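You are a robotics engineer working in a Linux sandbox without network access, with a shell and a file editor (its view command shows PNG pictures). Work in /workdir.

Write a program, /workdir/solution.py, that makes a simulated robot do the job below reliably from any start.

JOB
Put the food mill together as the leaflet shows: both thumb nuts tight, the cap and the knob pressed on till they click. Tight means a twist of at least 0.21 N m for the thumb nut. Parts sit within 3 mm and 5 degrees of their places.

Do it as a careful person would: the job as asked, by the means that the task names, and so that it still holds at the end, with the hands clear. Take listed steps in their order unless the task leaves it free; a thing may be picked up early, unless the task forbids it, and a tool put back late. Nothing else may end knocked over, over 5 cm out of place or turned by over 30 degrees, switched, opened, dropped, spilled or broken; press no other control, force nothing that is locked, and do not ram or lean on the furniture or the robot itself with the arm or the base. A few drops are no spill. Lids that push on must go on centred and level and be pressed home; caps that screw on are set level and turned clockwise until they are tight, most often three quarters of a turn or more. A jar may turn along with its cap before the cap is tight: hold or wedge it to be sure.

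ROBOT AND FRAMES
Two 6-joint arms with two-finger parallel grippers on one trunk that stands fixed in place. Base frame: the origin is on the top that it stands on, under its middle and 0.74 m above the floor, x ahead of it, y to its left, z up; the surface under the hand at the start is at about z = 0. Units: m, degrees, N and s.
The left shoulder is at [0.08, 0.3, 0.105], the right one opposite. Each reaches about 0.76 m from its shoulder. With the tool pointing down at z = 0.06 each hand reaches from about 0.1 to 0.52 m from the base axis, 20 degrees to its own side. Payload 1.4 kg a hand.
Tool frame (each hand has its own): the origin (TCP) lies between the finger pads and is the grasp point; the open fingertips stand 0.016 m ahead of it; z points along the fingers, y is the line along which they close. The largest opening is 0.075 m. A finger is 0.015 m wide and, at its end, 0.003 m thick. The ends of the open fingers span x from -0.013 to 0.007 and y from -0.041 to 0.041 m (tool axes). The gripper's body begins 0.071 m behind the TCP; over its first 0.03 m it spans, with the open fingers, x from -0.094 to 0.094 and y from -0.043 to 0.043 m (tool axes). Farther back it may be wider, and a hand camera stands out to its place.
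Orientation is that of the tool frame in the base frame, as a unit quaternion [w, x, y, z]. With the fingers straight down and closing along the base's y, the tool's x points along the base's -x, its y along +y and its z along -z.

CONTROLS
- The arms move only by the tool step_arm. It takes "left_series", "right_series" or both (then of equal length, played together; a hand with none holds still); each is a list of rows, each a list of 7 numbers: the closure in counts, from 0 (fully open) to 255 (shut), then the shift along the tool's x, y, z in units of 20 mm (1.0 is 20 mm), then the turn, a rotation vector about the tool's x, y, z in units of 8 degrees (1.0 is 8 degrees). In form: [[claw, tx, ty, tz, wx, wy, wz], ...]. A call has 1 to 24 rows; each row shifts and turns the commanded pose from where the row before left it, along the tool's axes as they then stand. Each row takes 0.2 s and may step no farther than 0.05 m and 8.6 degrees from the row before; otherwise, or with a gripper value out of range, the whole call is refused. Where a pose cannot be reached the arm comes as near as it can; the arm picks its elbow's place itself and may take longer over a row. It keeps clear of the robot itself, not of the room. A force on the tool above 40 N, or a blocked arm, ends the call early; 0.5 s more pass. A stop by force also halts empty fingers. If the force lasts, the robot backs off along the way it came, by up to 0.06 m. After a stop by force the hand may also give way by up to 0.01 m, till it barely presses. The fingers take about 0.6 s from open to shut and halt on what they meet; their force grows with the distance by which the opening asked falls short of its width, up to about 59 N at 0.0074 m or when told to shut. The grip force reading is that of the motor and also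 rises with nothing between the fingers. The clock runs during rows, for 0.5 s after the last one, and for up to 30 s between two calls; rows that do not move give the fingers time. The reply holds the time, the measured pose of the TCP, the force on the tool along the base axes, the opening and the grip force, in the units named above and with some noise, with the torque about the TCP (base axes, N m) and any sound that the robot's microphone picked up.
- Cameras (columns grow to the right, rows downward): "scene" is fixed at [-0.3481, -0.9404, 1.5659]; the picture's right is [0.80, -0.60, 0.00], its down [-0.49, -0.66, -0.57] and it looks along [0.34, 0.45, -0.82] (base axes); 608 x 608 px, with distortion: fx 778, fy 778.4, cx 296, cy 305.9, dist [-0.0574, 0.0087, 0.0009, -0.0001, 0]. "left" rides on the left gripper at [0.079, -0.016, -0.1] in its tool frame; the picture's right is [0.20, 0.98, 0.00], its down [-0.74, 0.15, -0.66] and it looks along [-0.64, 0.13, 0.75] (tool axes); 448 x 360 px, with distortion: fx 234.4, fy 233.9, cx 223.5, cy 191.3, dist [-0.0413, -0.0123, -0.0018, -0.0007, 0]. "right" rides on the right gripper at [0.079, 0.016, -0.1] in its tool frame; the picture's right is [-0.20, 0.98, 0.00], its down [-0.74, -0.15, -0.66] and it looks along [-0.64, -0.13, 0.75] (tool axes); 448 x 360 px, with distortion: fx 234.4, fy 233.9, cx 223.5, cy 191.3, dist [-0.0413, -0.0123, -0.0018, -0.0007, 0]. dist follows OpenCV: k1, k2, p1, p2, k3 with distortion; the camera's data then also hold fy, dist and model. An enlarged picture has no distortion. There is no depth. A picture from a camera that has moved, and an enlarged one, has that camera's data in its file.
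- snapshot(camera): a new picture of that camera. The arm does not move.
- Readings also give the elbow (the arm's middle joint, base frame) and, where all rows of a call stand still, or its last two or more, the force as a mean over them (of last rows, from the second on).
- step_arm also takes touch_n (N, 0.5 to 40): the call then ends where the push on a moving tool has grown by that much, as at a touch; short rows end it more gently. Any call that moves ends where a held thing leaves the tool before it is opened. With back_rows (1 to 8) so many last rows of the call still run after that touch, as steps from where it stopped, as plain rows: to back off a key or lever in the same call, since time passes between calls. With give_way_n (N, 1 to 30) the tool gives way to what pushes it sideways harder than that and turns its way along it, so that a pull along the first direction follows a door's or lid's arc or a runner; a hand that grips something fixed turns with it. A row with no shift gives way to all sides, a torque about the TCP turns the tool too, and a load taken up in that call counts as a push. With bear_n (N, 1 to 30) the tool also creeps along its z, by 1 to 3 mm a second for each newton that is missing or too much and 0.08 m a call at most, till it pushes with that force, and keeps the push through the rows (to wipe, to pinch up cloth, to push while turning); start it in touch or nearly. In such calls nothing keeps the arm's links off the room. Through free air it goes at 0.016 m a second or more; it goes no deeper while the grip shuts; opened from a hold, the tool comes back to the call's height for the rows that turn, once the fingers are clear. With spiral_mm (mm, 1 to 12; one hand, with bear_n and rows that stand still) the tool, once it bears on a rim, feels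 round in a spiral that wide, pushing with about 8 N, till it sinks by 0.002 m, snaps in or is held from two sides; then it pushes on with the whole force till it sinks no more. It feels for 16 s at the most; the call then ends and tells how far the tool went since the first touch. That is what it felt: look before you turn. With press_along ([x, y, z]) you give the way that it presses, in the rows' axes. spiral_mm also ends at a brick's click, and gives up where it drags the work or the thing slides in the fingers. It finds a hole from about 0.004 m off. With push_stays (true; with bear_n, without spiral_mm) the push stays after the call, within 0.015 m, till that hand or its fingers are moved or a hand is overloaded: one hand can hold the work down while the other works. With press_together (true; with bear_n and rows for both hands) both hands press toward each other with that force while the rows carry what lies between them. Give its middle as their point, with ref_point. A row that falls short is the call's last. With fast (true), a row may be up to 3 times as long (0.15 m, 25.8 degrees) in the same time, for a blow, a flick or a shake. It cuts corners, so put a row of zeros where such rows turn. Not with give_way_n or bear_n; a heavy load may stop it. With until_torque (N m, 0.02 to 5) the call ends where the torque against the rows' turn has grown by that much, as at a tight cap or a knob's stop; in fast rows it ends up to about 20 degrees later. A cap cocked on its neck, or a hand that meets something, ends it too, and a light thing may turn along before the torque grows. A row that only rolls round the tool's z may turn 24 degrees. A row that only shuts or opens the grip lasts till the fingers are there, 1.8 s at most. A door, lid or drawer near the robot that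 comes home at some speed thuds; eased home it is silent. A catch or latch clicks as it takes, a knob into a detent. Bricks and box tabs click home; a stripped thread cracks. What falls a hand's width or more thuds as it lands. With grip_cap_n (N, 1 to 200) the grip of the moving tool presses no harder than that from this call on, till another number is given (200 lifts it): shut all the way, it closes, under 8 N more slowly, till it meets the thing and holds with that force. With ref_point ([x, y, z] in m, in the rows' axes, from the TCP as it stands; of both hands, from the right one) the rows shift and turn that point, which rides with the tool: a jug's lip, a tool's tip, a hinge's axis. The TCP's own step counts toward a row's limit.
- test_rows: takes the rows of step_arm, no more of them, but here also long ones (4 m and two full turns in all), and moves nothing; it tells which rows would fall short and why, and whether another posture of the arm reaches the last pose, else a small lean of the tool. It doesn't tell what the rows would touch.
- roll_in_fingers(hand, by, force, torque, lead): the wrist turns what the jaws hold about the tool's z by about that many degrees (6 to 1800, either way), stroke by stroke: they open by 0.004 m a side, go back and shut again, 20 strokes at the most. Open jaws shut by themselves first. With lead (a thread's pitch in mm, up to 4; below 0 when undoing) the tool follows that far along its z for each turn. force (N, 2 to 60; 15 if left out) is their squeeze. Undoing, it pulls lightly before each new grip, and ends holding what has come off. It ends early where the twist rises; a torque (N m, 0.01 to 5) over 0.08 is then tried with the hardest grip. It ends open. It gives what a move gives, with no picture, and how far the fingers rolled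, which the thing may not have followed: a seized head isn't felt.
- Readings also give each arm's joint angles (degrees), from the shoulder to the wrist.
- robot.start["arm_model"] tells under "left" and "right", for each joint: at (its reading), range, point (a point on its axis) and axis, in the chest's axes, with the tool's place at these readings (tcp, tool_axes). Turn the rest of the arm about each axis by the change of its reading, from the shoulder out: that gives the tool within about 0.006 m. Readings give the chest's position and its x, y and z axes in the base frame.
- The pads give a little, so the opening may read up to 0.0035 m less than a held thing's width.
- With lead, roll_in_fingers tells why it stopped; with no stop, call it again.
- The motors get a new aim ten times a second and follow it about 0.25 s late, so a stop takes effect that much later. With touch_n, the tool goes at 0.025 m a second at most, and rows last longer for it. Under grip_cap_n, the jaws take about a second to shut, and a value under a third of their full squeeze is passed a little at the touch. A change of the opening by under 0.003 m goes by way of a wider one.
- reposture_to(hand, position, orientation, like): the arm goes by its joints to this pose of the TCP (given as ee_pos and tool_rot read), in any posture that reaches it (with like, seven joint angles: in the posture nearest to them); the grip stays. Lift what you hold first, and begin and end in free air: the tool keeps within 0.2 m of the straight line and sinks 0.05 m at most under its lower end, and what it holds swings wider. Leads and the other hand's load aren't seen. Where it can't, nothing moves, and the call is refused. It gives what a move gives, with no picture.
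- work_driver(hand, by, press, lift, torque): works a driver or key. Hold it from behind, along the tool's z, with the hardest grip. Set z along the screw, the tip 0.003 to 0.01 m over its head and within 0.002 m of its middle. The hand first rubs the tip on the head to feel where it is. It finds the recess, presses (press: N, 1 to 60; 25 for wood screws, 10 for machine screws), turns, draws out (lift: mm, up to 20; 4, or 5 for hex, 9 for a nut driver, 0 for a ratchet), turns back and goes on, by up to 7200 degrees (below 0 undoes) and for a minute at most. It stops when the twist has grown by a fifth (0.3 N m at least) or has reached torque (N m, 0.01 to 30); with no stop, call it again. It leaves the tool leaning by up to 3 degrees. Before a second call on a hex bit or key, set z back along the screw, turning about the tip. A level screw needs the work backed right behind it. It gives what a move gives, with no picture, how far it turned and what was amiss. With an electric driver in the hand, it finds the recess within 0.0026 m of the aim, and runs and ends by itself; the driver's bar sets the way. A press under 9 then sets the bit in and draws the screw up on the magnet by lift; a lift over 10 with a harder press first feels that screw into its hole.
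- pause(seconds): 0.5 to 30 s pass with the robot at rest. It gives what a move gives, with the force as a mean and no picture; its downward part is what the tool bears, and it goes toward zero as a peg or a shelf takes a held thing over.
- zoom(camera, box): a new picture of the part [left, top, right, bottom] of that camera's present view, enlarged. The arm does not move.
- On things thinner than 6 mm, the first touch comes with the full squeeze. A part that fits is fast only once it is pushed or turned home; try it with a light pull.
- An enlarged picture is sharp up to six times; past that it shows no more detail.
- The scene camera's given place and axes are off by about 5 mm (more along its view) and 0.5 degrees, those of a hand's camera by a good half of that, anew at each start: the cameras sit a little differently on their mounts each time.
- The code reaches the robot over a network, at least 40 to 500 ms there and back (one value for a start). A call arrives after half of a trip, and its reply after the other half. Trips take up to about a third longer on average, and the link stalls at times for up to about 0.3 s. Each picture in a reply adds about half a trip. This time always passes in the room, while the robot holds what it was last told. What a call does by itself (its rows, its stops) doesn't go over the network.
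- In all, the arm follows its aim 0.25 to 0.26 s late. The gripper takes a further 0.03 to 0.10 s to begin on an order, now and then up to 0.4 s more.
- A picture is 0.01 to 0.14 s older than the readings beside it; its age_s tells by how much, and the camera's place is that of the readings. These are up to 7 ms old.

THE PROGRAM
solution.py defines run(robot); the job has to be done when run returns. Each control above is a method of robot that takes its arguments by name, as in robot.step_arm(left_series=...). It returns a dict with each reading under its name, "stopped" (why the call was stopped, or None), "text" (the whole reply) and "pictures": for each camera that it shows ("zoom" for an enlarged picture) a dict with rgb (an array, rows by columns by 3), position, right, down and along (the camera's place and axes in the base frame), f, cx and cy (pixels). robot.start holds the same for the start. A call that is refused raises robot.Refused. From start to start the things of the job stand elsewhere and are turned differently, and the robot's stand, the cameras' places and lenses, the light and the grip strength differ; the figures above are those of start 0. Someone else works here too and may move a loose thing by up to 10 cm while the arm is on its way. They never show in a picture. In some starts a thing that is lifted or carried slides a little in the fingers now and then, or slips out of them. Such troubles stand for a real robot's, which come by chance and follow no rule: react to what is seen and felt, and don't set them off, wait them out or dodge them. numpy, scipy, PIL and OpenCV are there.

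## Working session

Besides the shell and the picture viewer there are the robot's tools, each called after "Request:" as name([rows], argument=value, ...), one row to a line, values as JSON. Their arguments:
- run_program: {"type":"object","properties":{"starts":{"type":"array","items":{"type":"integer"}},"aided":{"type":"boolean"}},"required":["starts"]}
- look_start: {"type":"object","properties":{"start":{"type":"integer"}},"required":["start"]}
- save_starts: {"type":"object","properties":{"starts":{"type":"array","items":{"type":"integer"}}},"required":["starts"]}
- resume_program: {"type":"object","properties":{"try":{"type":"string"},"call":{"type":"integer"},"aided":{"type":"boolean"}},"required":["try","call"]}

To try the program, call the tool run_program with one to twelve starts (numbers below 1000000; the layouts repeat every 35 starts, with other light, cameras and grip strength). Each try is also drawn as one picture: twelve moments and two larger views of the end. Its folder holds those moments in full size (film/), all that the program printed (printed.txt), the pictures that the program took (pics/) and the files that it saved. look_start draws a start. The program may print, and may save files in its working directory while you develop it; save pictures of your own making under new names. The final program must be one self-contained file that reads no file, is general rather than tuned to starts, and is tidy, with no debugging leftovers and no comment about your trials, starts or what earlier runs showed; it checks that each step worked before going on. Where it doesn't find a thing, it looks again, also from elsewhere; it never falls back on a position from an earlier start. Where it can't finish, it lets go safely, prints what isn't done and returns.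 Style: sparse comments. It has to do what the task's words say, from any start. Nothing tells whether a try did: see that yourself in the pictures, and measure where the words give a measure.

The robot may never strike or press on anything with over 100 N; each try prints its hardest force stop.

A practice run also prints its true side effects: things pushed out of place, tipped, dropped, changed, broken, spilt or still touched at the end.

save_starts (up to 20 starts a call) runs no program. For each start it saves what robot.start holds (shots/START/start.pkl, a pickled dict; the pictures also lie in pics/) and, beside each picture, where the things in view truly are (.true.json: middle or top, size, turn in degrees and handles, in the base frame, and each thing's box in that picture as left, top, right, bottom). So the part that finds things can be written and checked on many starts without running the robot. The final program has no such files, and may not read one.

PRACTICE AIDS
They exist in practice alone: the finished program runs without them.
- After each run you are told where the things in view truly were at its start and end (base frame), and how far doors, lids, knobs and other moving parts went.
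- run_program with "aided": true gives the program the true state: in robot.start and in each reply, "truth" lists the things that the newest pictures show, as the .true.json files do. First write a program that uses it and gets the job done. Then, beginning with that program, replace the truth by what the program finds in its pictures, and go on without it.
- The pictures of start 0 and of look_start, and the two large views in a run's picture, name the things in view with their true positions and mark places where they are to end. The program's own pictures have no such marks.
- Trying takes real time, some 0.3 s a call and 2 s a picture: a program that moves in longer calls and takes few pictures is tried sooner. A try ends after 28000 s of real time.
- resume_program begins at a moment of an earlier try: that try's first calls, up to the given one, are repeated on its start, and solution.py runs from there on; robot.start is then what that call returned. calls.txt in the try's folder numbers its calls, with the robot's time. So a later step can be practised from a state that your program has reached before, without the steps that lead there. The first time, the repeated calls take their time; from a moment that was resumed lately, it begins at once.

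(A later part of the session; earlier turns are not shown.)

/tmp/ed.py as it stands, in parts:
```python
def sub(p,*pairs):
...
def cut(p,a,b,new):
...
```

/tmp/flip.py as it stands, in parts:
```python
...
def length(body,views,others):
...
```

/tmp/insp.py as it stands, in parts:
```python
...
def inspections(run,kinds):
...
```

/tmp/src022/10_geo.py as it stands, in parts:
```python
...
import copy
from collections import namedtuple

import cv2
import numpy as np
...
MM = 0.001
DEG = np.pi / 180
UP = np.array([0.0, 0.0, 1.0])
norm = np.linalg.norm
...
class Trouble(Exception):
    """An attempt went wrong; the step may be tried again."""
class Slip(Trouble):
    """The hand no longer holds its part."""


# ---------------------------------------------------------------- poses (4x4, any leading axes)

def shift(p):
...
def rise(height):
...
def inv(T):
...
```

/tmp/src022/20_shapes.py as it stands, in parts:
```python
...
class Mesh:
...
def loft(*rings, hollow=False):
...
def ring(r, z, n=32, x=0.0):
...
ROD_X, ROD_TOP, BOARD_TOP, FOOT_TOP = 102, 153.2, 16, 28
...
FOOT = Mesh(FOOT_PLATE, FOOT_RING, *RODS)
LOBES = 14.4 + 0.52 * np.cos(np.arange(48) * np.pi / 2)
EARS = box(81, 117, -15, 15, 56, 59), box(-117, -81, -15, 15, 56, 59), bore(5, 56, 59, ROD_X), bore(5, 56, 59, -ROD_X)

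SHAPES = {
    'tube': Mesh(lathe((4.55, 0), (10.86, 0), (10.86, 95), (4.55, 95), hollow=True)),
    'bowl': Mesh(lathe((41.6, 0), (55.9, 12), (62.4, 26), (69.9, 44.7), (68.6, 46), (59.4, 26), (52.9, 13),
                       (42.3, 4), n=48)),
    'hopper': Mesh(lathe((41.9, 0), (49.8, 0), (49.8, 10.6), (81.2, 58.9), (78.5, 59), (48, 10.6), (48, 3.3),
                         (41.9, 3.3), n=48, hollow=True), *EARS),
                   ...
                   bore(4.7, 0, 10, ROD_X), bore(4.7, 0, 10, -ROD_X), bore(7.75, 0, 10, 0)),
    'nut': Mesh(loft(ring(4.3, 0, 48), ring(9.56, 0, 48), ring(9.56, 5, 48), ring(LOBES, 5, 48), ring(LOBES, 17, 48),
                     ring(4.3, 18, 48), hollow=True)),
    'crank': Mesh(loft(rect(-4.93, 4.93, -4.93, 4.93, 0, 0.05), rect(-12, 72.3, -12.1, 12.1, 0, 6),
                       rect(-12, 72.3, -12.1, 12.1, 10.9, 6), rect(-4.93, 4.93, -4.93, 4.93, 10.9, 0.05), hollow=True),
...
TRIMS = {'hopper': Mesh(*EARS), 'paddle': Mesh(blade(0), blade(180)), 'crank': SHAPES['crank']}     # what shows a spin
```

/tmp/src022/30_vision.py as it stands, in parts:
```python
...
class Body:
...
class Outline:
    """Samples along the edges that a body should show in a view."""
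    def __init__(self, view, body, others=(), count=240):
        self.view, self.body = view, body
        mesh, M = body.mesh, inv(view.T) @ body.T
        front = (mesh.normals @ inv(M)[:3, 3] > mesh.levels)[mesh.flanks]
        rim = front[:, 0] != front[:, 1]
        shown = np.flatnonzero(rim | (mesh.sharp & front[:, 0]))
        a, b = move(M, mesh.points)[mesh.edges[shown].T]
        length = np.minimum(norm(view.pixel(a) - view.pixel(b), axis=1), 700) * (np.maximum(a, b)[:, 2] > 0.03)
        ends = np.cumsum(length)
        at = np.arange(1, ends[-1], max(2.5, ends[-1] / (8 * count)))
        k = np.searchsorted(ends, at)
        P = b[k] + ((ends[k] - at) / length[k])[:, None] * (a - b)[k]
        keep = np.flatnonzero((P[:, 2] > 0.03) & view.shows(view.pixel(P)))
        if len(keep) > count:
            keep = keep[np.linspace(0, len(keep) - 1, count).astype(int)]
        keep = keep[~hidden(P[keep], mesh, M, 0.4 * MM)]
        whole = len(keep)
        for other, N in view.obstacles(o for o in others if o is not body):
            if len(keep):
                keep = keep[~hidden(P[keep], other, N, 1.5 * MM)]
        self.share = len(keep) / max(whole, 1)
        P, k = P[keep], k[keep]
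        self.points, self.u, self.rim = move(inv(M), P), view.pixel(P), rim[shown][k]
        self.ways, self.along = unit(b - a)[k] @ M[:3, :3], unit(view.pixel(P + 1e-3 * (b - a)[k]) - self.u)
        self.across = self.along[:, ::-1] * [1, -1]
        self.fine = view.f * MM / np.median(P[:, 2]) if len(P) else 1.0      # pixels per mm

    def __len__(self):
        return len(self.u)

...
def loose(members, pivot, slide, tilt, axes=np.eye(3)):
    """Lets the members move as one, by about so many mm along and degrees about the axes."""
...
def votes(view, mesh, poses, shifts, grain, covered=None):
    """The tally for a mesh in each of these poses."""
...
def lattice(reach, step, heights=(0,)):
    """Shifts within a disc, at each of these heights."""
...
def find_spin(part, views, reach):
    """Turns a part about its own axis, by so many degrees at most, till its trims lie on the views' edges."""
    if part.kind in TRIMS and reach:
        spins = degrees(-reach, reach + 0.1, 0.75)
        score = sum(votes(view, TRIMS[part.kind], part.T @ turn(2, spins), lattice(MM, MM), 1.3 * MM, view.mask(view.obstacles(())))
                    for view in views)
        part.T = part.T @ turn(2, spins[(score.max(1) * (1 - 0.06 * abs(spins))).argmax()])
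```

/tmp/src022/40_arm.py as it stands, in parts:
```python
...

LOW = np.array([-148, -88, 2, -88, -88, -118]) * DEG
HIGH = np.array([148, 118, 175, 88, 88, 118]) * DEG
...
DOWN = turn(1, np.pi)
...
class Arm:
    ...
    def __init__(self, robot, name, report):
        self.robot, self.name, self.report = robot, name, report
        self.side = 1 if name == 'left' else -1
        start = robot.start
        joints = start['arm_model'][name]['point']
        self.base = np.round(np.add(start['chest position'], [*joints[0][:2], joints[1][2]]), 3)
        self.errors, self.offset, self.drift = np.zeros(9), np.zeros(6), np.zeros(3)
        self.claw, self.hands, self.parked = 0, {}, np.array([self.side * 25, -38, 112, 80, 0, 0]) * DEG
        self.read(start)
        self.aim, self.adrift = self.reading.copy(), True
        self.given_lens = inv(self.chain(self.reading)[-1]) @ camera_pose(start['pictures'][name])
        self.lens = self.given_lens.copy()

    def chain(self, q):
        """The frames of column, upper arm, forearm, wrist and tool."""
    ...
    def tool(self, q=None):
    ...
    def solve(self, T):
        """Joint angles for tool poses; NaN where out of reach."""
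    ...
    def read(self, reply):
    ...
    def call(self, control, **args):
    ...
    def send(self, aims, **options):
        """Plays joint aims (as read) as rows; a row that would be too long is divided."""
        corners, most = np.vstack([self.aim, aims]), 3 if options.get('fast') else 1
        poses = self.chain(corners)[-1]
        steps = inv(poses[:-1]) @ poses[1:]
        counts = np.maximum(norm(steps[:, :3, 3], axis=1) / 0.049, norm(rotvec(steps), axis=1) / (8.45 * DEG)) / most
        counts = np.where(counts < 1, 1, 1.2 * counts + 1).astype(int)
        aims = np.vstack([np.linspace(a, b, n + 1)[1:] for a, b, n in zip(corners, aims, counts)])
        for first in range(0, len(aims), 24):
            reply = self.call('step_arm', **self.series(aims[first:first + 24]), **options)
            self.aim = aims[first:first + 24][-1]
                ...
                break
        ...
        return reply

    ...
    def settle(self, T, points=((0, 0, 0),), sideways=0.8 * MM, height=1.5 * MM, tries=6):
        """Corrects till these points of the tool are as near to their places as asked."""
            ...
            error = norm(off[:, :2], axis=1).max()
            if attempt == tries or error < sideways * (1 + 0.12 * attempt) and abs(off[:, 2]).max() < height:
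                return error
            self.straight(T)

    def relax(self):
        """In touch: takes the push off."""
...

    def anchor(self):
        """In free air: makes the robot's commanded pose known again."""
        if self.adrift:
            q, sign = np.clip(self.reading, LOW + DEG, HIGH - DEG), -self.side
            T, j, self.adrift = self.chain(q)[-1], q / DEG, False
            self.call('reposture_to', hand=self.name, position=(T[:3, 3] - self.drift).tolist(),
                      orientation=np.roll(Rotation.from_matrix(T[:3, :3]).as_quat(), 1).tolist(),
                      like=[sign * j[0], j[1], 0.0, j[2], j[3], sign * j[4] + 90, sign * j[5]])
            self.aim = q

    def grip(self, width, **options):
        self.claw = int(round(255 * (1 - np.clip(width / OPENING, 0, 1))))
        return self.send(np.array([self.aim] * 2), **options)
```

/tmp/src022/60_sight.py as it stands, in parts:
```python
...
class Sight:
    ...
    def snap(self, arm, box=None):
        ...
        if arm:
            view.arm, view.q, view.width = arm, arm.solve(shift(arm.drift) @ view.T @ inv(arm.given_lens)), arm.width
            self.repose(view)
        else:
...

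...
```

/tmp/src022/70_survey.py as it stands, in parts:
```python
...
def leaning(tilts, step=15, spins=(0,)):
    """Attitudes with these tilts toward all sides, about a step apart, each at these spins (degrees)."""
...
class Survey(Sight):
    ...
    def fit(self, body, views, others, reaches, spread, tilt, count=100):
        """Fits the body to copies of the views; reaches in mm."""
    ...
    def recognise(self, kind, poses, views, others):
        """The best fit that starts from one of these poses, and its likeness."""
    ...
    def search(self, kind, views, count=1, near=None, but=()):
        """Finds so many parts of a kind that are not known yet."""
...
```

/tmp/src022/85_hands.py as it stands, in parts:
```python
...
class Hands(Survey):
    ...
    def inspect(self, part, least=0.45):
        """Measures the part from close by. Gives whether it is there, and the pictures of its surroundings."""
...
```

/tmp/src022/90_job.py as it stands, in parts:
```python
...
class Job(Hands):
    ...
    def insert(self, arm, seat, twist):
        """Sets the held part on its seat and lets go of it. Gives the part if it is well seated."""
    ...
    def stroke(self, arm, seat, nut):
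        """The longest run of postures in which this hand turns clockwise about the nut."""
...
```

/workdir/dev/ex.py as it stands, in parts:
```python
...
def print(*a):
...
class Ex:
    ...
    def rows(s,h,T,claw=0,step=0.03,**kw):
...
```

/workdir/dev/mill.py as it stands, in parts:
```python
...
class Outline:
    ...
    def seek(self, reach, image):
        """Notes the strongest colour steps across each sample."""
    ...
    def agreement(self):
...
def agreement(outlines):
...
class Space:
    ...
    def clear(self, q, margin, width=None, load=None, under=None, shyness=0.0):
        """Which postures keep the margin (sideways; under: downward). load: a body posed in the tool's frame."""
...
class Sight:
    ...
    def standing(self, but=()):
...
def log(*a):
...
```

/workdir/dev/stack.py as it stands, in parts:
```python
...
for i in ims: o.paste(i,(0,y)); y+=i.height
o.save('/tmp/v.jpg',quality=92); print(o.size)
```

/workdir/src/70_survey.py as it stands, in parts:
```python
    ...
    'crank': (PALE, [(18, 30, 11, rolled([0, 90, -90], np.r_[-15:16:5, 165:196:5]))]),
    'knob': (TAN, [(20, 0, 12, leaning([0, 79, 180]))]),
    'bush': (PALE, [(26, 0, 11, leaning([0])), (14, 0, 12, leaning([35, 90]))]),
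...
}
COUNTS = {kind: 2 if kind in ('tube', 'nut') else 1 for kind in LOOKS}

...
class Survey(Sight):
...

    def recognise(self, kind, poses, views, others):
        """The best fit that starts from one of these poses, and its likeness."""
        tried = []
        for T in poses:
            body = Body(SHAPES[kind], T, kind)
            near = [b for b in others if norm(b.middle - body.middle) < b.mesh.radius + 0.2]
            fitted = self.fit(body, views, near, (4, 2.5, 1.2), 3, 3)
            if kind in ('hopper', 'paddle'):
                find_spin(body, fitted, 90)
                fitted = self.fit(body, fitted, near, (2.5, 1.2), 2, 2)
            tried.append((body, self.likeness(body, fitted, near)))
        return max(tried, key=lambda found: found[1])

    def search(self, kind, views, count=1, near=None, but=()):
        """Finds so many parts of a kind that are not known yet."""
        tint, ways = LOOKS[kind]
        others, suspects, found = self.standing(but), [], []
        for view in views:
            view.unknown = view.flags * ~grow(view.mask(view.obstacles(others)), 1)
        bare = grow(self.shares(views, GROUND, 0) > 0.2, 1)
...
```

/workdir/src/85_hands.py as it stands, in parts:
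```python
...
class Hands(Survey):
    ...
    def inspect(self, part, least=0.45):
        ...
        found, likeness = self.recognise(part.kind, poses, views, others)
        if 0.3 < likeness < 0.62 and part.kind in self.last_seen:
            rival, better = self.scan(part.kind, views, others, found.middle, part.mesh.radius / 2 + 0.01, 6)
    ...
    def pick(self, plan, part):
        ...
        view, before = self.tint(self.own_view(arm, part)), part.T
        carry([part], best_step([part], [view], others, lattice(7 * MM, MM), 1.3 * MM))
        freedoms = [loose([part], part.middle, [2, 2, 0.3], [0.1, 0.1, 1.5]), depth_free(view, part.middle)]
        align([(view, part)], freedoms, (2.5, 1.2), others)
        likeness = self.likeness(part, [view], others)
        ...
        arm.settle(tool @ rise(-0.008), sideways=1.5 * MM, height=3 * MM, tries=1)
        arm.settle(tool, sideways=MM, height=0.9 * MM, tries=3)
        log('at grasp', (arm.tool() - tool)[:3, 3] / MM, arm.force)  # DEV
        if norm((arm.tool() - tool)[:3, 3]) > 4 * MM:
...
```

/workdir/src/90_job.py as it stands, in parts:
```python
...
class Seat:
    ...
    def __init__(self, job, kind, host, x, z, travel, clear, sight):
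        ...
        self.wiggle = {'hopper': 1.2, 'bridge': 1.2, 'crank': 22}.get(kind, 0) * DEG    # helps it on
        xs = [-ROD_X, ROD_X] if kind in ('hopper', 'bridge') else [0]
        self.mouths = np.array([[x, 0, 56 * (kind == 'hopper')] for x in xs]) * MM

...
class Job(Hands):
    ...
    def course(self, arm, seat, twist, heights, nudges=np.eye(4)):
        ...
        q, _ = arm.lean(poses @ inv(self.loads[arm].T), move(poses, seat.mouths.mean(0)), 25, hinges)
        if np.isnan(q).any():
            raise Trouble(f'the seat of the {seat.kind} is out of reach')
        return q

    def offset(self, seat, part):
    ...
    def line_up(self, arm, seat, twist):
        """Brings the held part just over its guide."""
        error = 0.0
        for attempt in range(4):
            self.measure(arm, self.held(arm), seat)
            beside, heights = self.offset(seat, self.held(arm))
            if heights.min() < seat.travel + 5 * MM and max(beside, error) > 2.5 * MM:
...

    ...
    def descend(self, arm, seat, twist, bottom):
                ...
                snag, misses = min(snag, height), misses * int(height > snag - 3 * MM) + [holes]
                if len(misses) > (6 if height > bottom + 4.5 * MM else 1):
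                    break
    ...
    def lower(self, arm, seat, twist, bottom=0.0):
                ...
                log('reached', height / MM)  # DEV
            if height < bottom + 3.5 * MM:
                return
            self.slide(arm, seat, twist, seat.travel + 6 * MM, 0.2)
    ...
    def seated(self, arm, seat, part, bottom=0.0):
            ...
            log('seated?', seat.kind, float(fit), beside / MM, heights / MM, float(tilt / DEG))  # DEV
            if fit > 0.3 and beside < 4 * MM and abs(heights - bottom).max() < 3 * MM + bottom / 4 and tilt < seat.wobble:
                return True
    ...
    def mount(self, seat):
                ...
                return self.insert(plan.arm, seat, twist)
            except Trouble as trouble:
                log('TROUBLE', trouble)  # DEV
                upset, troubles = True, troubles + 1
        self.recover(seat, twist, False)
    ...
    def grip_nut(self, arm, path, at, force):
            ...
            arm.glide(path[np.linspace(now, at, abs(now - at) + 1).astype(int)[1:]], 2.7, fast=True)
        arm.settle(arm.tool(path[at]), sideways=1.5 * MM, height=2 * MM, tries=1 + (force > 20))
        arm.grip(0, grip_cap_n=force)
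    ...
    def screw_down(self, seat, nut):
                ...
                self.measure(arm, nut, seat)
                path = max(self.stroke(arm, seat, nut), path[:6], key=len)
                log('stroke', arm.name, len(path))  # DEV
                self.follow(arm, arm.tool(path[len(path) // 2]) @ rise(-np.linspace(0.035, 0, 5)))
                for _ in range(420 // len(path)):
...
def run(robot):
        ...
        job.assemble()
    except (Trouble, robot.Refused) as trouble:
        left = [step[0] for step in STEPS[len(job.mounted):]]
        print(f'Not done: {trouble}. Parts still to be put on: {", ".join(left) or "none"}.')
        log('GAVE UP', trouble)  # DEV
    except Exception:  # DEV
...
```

```bash
cd /workdir; cat /tmp/ed.py; cat > /tmp/e1.py <<'EOF'
exec(open('/tmp/ed.py').read())
sub('10_geo.py',
 ('''    """The hand no longer holds its part."""
''','''    """The hand no longer holds its part."""


SETBACKS = Trouble, ValueError, IndexError      # a fit that breaks down counts as a failed attempt too
'''))
sub('20_shapes.py',
 ('''LOBES = 14.4 + 0.52 * np.cos(np.arange(48) * np.pi / 2)
''','''NUTS = [Mesh(loft(ring(4.3, 0, 48), ring(9.56, 0, 48), ring(9.56, 5, 48), ring(lobes, 5, 48), ring(lobes, 17, 48),
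                  ring(4.3, 18, 48), hollow=True))
        for lobes in 14.4 + 0.52 * np.cos(np.add.outer(range(4), range(48)) * np.pi / 2)]      # one for each phase of the lobes
'''),
 ('''    'nut': Mesh(loft(ring(4.3, 0, 48), ring(9.56, 0, 48), ring(9.56, 5, 48), ring(LOBES, 5, 48), ring(LOBES, 17, 48),
                     ring(4.3, 18, 48), hollow=True)),
''','''    'nut': NUTS[0],
'''))
sub('30_vision.py',
 ('''        at = np.arange(1, ends[-1], max(2.5, ends[-1] / (8 * count)))
''','''        spacing = max(2.5, length.sum() / (8 * count))
        at = np.arange(1, length.sum(), spacing)
'''),
 ('''        if len(keep) > count:
            keep = keep[np.linspace(0, len(keep) - 1, count).astype(int)]
''','''        if len(keep) > count:
            keep, spacing = keep[np.linspace(0, len(keep) - 1, count).astype(int)], spacing * len(keep) / count
'''),
 ('''      # pixels per mm

    def __len__''','''      # pixels per mm
        self.length = len(P) * spacing / self.fine

    def __len__'''),
 ('''    if part.kind in TRIMS and reach:
''','''    if part.kind == 'nut':
        shifts = lattice(1.5 * MM, 0.5 * MM)
        part.mesh = max(NUTS, key=lambda mesh: sum(votes(view, mesh, part.T[None], shifts @ view.T[:3, :3].T, 0.5 * MM).max()
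                                                   for view in views))
    elif part.kind in TRIMS and reach:
'''))
sub('40_arm.py',
 ('[-148, -88, 2, -88, -88, -118]) * DEG','[-148, -88, 24, -88, -88, -118]) * DEG      # the elbow is kept from stretching out'),
 ('self.aim, self.adrift = self.reading.copy(), True\n        self.given_lens','self.aim, self.adrift, self.rows = self.reading.copy(), True, 0\n        self.given_lens'),
 ('''        aims = np.vstack([np.linspace(a, b, n + 1)[1:] for a, b, n in zip(corners, aims, counts)])
''','''        aims = np.vstack([np.linspace(a, b, n + 1)[1:] for a, b, n in zip(corners, aims, counts)])
        self.rows += len(aims)
'''),
 ('''            if attempt == tries or error < sideways * (1 + 0.12 * attempt) and abs(off[:, 2]).max() < height:
''','''            if attempt == tries or max(error / sideways, abs(off[:, 2]).max() / height) < 1 + 0.12 * attempt:
'''),
 ('''    def relax(self):''','''    def strain(self):
        """How far the tool is held back from where it is told to be."""
        return norm((self.tool(self.aim) - self.tool(self.reading))[:3, 3])

    def relax(self):'''))
cut('40_arm.py','    def anchor(self):','    def grip(self','''    def anchor(self):
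        """In free air: sets the robot's commanded pose anew. It is unknown after a stop, and strays over many rows."""
        if self.adrift or self.rows > 50:
            q, sign = np.clip(self.reading if self.adrift else self.aim, LOW + DEG / 2, HIGH - DEG / 2), -self.side
            T, j, self.adrift, self.rows = self.chain(q)[-1], q / DEG, False, 0
            with suppress(Trouble):
                self.call('reposture_to', hand=self.name, position=(T[:3, 3] - self.drift).tolist(),
                          orientation=np.roll(Rotation.from_matrix(T[:3, :3]).as_quat(), 1).tolist(),
                          like=[sign * j[0], j[1], 0.0, j[2], j[3], sign * j[4] + 90, sign * j[5]])
                self.aim = q

''')
sub('10_geo.py',('from collections import namedtuple\n','from collections import namedtuple\nfrom contextlib import suppress\n'))
sub('60_sight.py',
 ('''            view.arm, view.q, view.width = arm, arm.solve(shift(arm.drift) @ view.T @ inv(arm.given_lens)), arm.width
''','''            q = arm.solve(shift(arm.drift) @ view.T @ inv(arm.given_lens))
            view.arm, view.q, view.width = arm, q if abs(q - arm.reading).max() < 2 * DEG else arm.reading, arm.width
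'''))
sub('70_survey.py',
 ("leaning([0, 79, 180]))]),","leaning([0, 79, 92, 180]))]),"),
 ('''COUNTS = {''','''FLIPS = {kind: rise(z * MM) @ DOWN @ rise(-z * MM) for kind, z in dict(nut=11, cap=8, knob=26).items()}       # look-alike poses
COUNTS = {'''))
cut('70_survey.py','    def recognise(','    def search(','''    def recognise(self, kind, poses, views, others):
        """The best fit that starts from one of these poses, and its likeness. Of good fits, that which explains most edges wins."""
        def attempt(T):
            body = Body(SHAPES[kind], T, kind)
            near = [b for b in others if norm(b.middle - body.middle) < b.mesh.radius + 0.2]
            fitted = self.fit(body, views, near, (4, 2.5, 1.2), 3, 3)
            if kind in ('hopper', 'paddle', 'nut'):
                find_spin(body, fitted, 90)
                fitted = self.fit(body, fitted, near, (2.5, 1.2), 2, 2)
            likeness = self.likeness(body, fitted, near)
            evidence = (likeness - 0.6) * sum(Outline(view, body, near, 60).length for view in fitted) if likeness > 0.6 else 0
            return evidence + likeness, body, likeness

        best = max(map(attempt, poses), key=lambda found: found[0])
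        if kind in FLIPS:
            best = max(best, attempt(best[1].T @ FLIPS[kind]), key=lambda found: found[0])
        return best[1:]

''')
sub('85_hands.py',
 ("if 0.3 < likeness < 0.62 and part.kind in self.last_seen:","if 0.3 < likeness < 0.62 and (part.mesh.radius < 0.065 or part.kind in self.last_seen):"),
 ('''1.3 * MM))
        freedoms = [loose([part], part.middle, [2, 2, 0.3]''','''1.3 * MM))
        find_spin(part, [view], 0)
        freedoms = [loose([part], part.middle, [2, 2, 0.3]'''),
 ('''        arm.settle(tool, sideways=MM, height=0.9 * MM, tries=3)
''','''        for tries in (3, 1, 1, 1, 1, 1):
            arm.settle(tool, sideways=MM, height=0.9 * MM, tries=tries)
            if norm((arm.tool() - tool)[:3, 3]) < 2 * MM or arm.strain() > 0.013:
                break
'''))
sub('90_job.py',
 ('''        xs = [-ROD_X''','''        self.slack = (8 if kind == 'crank' else 3.5) * MM                               # from this height it drops home
        xs = [-ROD_X'''),
 ('''        if np.isnan(q).any():
            raise Trouble(f'the seat of the {seat.kind} is out of reach')
        return q
''','''        reached = np.isfinite(q).all(1)
        if reached.mean() < (1 if nudges.ndim == 2 else 0.4):
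            raise Trouble(f'the seat of the {seat.kind} is out of reach')
        return q[reached]
'''),
 ('''        error = 0.0
        for attempt in range(4):
''','''        error = 0.0
        arm.anchor()
        for attempt in range(4):
'''),
 ("(6 if height > bottom + 4.5 * MM else 1)","(6 if height > bottom + seat.slack + MM else 1)"),
 ("            if height < bottom + 3.5 * MM:\n","            if height < bottom + seat.slack:\n"),
 ("< 3 * MM + bottom / 4 and tilt","< 3 * MM and tilt"),
 ('''            except Trouble as trouble:
                log('TROUBLE', trouble)  # DEV
                upset,''','''            except SETBACKS as trouble:
                log('TROUBLE', trouble, '' if isinstance(trouble, Trouble) else 'CRASH ' + __import__('traceback').format_exc())  # DEV
                upset,'''),
 ("sideways=1.5 * MM, height=2 * MM, tries=1 + (force > 20))","sideways=1.5 * MM, height=2 * MM, tries=3)"),
 ('''                path = max(self.stroke(arm, seat, nut), path[:6], key=len)
''','''                path = self.stroke(arm, seat, nut) if attempt == 0 else path
                path = path[min(3 * attempt, len(path) // 4):]
''' if False else '''                path = max(self.stroke(arm, seat, nut), path[:6], key=len)
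                path = path[attempt * len(path) // 8:]
'''),
 ("    except (Trouble, robot.Refused) as trouble:","    except (*SETBACKS, robot.Refused) as trouble:"),
 ("        log('GAVE UP', trouble)  # DEV","        log('GAVE UP', trouble, '' if isinstance(trouble, Trouble) else 'CRASH ' + __import__('traceback').format_exc())  # DEV"))
EOF
python /tmp/e1.py && python build.py lib && cat > /tmp/flip2.py <<'EOF'
import sys,time; sys.path.insert(0,'/tmp')
from insp import *
out=[]
mill.log=lambda *a: out.append(a) if a[0] in('inspect','  scan') else None
mill.keep_fit=lambda *a:None
for s in sys.argv[1:]:
    line=''
    for S,part,n,vs in inspections('022_start'+s,('nut','cap','knob','bush','crank')):
        out.clear(); t=time.time(); S.inspect(part)
        if out: a=out[-1]; line+=f' {n} {a[1]} {a[2]:.2f}/{a[5]:.0f}'+('S%.0f'%(time.time()-t) if len(out)>1 else '')+' |'
    print(s,line,flush=True)
EOF
(timeout 550 python /tmp/flip2.py 10 7 12 14 16 19 55 > /tmp/o1 2>&1 &  timeout 550 python /tmp/flip2.py 58 81 87 85 > /tmp/o2 2>&1; wait); cat /tmp/o1 /tmp/o2
```

```text
def sub(p,*pairs):
    p='/workdir/src/'+p; s=open(p).read()
    for a,b in pairs:
        assert a in s,(p,a); s=s.replace(a,b)
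    open(p,'w').write(s)
def cut(p,a,b,new):
    p='/workdir/src/'+p; s=open(p).read(); i=s.index(a); j=s.index(b,i) if b else len(s); open(p,'w').write(s[:i]+new+s[j:])
2715 lines
10  389 bush 0.86/1 | 494 nut 0.83/0 | 629 nut 0.72/88S3 | 660 nut 0.76/1 |
7  398 bush 0.83/90 | 511 nut 0.83/1 | 650 nut 0.85/1 | 753 crank 0.80/1 | 768 crank 0.78/1 | 831 knob 0.83/1 | 869 cap 0.89/1 |
12  446 bush 0.83/1 | 553 nut 0.75/1 | 708 nut 0.85/1 | 810 crank 0.75/1 | 858 knob 0.75/1 | 894 cap 0.86/90 | 926 cap 0.89/2 |
14  462 bush 0.89/2 | 573 nut 0.81/1 | 591 nut 0.78/1 | 713 nut 0.81/0 | 841 crank 0.78/1 | 886 knob 0.83/1 | 927 cap 0.88/0 |
16  528 bush 0.78/178S2 | 648 nut 0.52/2S3 | 775 nut 0.82/1S3 | 935 crank 0.66/3 | 1225 crank 0.82/2 | 1240 crank 0.83/1 | 1267 crank 0.80/1S2 | 1281 crank 0.78/1 | 1329 knob 0.60/1S3 | 1343 knob 0.60/4S3 | 1382 cap 0.89/1 |
19  376 bush 0.72/89 | 489 nut 0.80/1 | 617 nut 0.70/1 | 647 nut 0.80/1 | 779 crank 0.77/2 | 820 knob 0.84/1 | 857 cap 0.89/1 |
55  393 bush 0.80/1 | 496 nut 0.87/1 | 620 nut 0.83/1 | 739 crank 0.79/1 | 780 knob 0.87/1 | 818 cap 0.89/1 |
58  407 bush 0.87/2 | 508 nut 0.82/1 | 517 nut 0.06/95 | 532 nut 0.80/1 | 657 nut 0.78/1 | 789 crank 0.80/1 | 829 knob 0.86/94S3 | 838 knob 0.82/94S3 | 923 knob 0.84/94 | 938 knob 0.86/94 | 962 knob 0.82/94 | 993 knob 0.87/1 | 1032 cap 0.65/2 |
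81  98 cap 0.89/1 | 438 bush 0.88/2 | 563 nut 0.80/1 | 700 nut 0.80/1 | 844 crank 0.81/1 | 885 knob 0.82/1 | 925 cap 0.89/1 |
87  98 nut 0.78/1 | 134 cap 0.89/1 | 468 bush 0.82/2 | 582 nut 0.85/1 |
85  91 nut 0.83/1 | 467 bush 0.65/90 | 688 nut 0.22/32 | 717 nut 0.44/98S5 | 725 nut 0.47/81S5 | 736 nut 0.51/97S5 | 744 nut 0.45/85S4 | 753 nut 0.42/96S5 | 780 nut 0.46/86S4 | 846 nut 0.19/33 | 875 nut 0.77/1 | 1019 nut 0.39/88S4 | 1086 nut 0.02/90 | 1118 nut 0.40/73S4 | 1140 nut 0.28/1 |
```

```bash
cd /workdir; cat > /tmp/flip3.py <<'EOF'
import sys,time; sys.path.insert(0,'/tmp')
from insp import *
rows=[]
for S,part,n,vs in inspections('022_start10',('nut',)):
    if n!=660: continue
    others=S.standing([part]); S.inspect(part); 
    for T in (part.T,part.T@FLIPS['nut']):
        body=Body(SHAPES['nut'],T,'nut'); f=S.fit(body,vs,others,(4,2.5,1.2),3,3); find_spin(body,f,90); f=S.fit(body,f,others,(2.5,1.2),2,2)
        print(S.likeness(body,f,others),[Outline(v,body,others,60).length for v in f],body.middle, NUTS.index(body.mesh))
        ims=[]
        for v in f:
            o=Outline(v,body,others,400); o.seek(3,v.rgb); ag=o.agreement(); c=o.u.mean(0).astype(int)
            im=cv2.resize(v.rgb[c[1]-80:c[1]+80,c[0]-80:c[0]+80][...,::-1],None,fx=3,fy=3,interpolation=cv2.INTER_CUBIC)
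            for u,a in zip(o.u,ag): cv2.circle(im,tuple(np.int32((u-c+80.5)*3)),1,(0,255,0) if a>0.5 else (0,0,255),-1)
            ims.append(im)
        rows.append(cv2.hconcat(ims))
cv2.imwrite('/tmp/v.jpg',cv2.vconcat(rows))
EOF
timeout 200 python /tmp/flip3.py
```

```text
0.7560912132669816 [np.float64(167.9971092086917), np.float64(183.02791152425672)] [ 0.22  -0.555  0.024] 0
0.6564137354256692 [np.float64(258.4972751314563), np.float64(272.5646673020485)] [ 0.22  -0.555  0.028] 0
```

View /tmp/v.jpg

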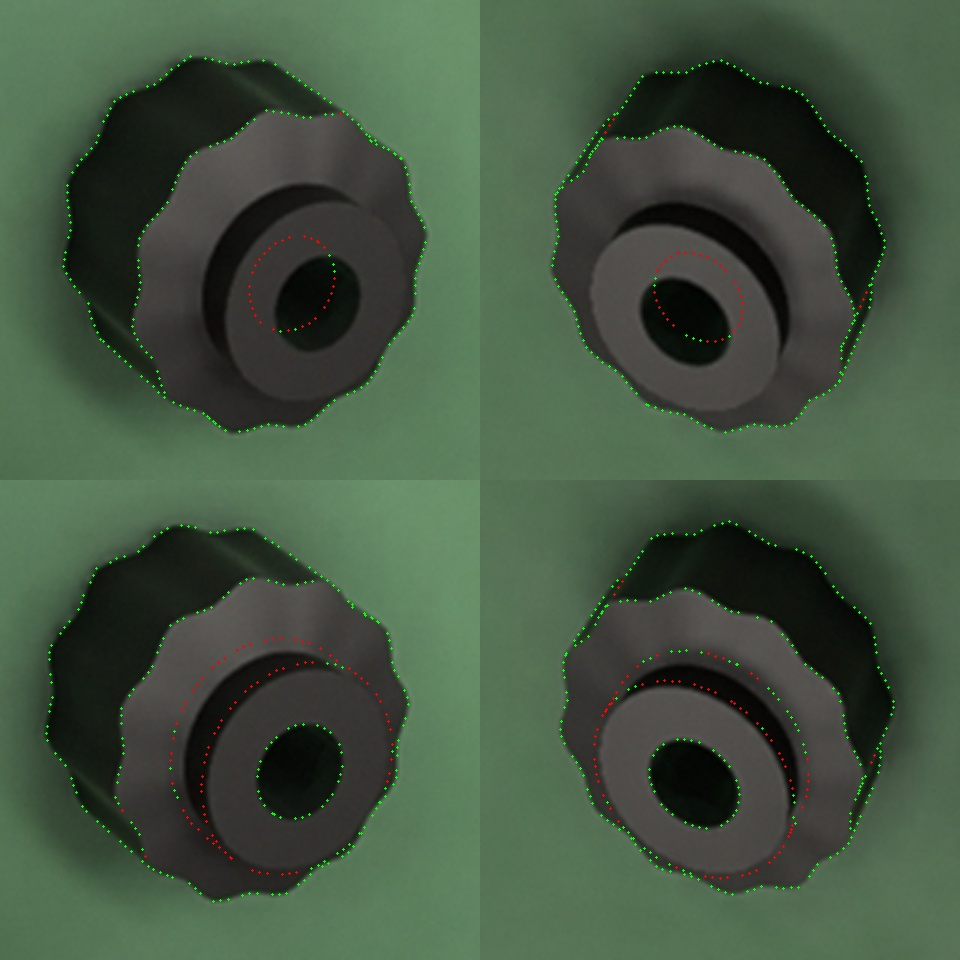

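```bash
cd /workdir; ls; wc -l src/*; grep -n "NUTS\|def nut" -r src/*.py | head -20; cat /tmp/flip3.py; cat /tmp/flip2.py
```

```text
build.py
dev
mont.py
pics
runs
shots
solution.py
src
start0
t1.py
t2.py
tab.py
   104 src/10_geo.py
   139 src/20_shapes.py
   302 src/30_vision.py
   241 src/40_arm.py
   150 src/50_space.py
   232 src/60_sight.py
   374 src/70_survey.py
   119 src/80_grips.py
   414 src/85_hands.py
   473 src/90_job.py
  2548 total
src/20_shapes.py:114:NUTS = [Mesh(loft(ring(4.3, 0, 48), ring(9.56, 0, 48), ring(9.56, 5, 48), ring(lobes, 5, 48), ring(lobes, 17, 48),
src/20_shapes.py:131:    'nut': NUTS[0],
src/30_vision.py:296:        part.mesh = max(NUTS, key=lambda mesh: sum(votes(view, mesh, part.T[None], shifts @ view.T[:3, :3].T, 0.5 * MM).max()
import sys,time; sys.path.insert(0,'/tmp')
from insp import *
rows=[]
for S,part,n,vs in inspections('022_start10',('nut',)):
    if n!=660: continue
    others=S.standing([part]); S.inspect(part); 
    for T in (part.T,part.T@FLIPS['nut']):
        body=Body(SHAPES['nut'],T,'nut'); f=S.fit(body,vs,others,(4,2.5,1.2),3,3); find_spin(body,f,90); f=S.fit(body,f,others,(2.5,1.2),2,2)
        print(S.likeness(body,f,others),[Outline(v,body,others,60).length for v in f],body.middle, NUTS.index(body.mesh))
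        ims=[]
        for v in f:
            o=Outline(v,body,others,400); o.seek(3,v.rgb); ag=o.agreement(); c=o.u.mean(0).astype(int)
            im=cv2.resize(v.rgb[c[1]-80:c[1]+80,c[0]-80:c[0]+80][...,::-1],None,fx=3,fy=3,interpolation=cv2.INTER_CUBIC)
            for u,a in zip(o.u,ag): cv2.circle(im,tuple(np.int32((u-c+80.5)*3)),1,(0,255,0) if a>0.5 else (0,0,255),-1)
            ims.append(im)
        rows.append(cv2.hconcat(ims))
cv2.imwrite('/tmp/v.jpg',cv2.vconcat(rows))
import sys,time; sys.path.insert(0,'/tmp')
from insp import *
out=[]
mill.log=lambda *a: out.append(a) if a[0] in('inspect','  scan') else None
mill.keep_fit=lambda *a:None
for s in sys.argv[1:]:
    line=''
    for S,part,n,vs in inspections('022_start'+s,('nut','cap','knob','bush','crank')):
        out.clear(); t=time.time(); S.inspect(part)
        if out: a=out[-1]; line+=f' {n} {a[1]} {a[2]:.2f}/{a[5]:.0f}'+('S%.0f'%(time.time()-t) if len(out)>1 else '')+' |'
    print(s,line,flush=True)
```

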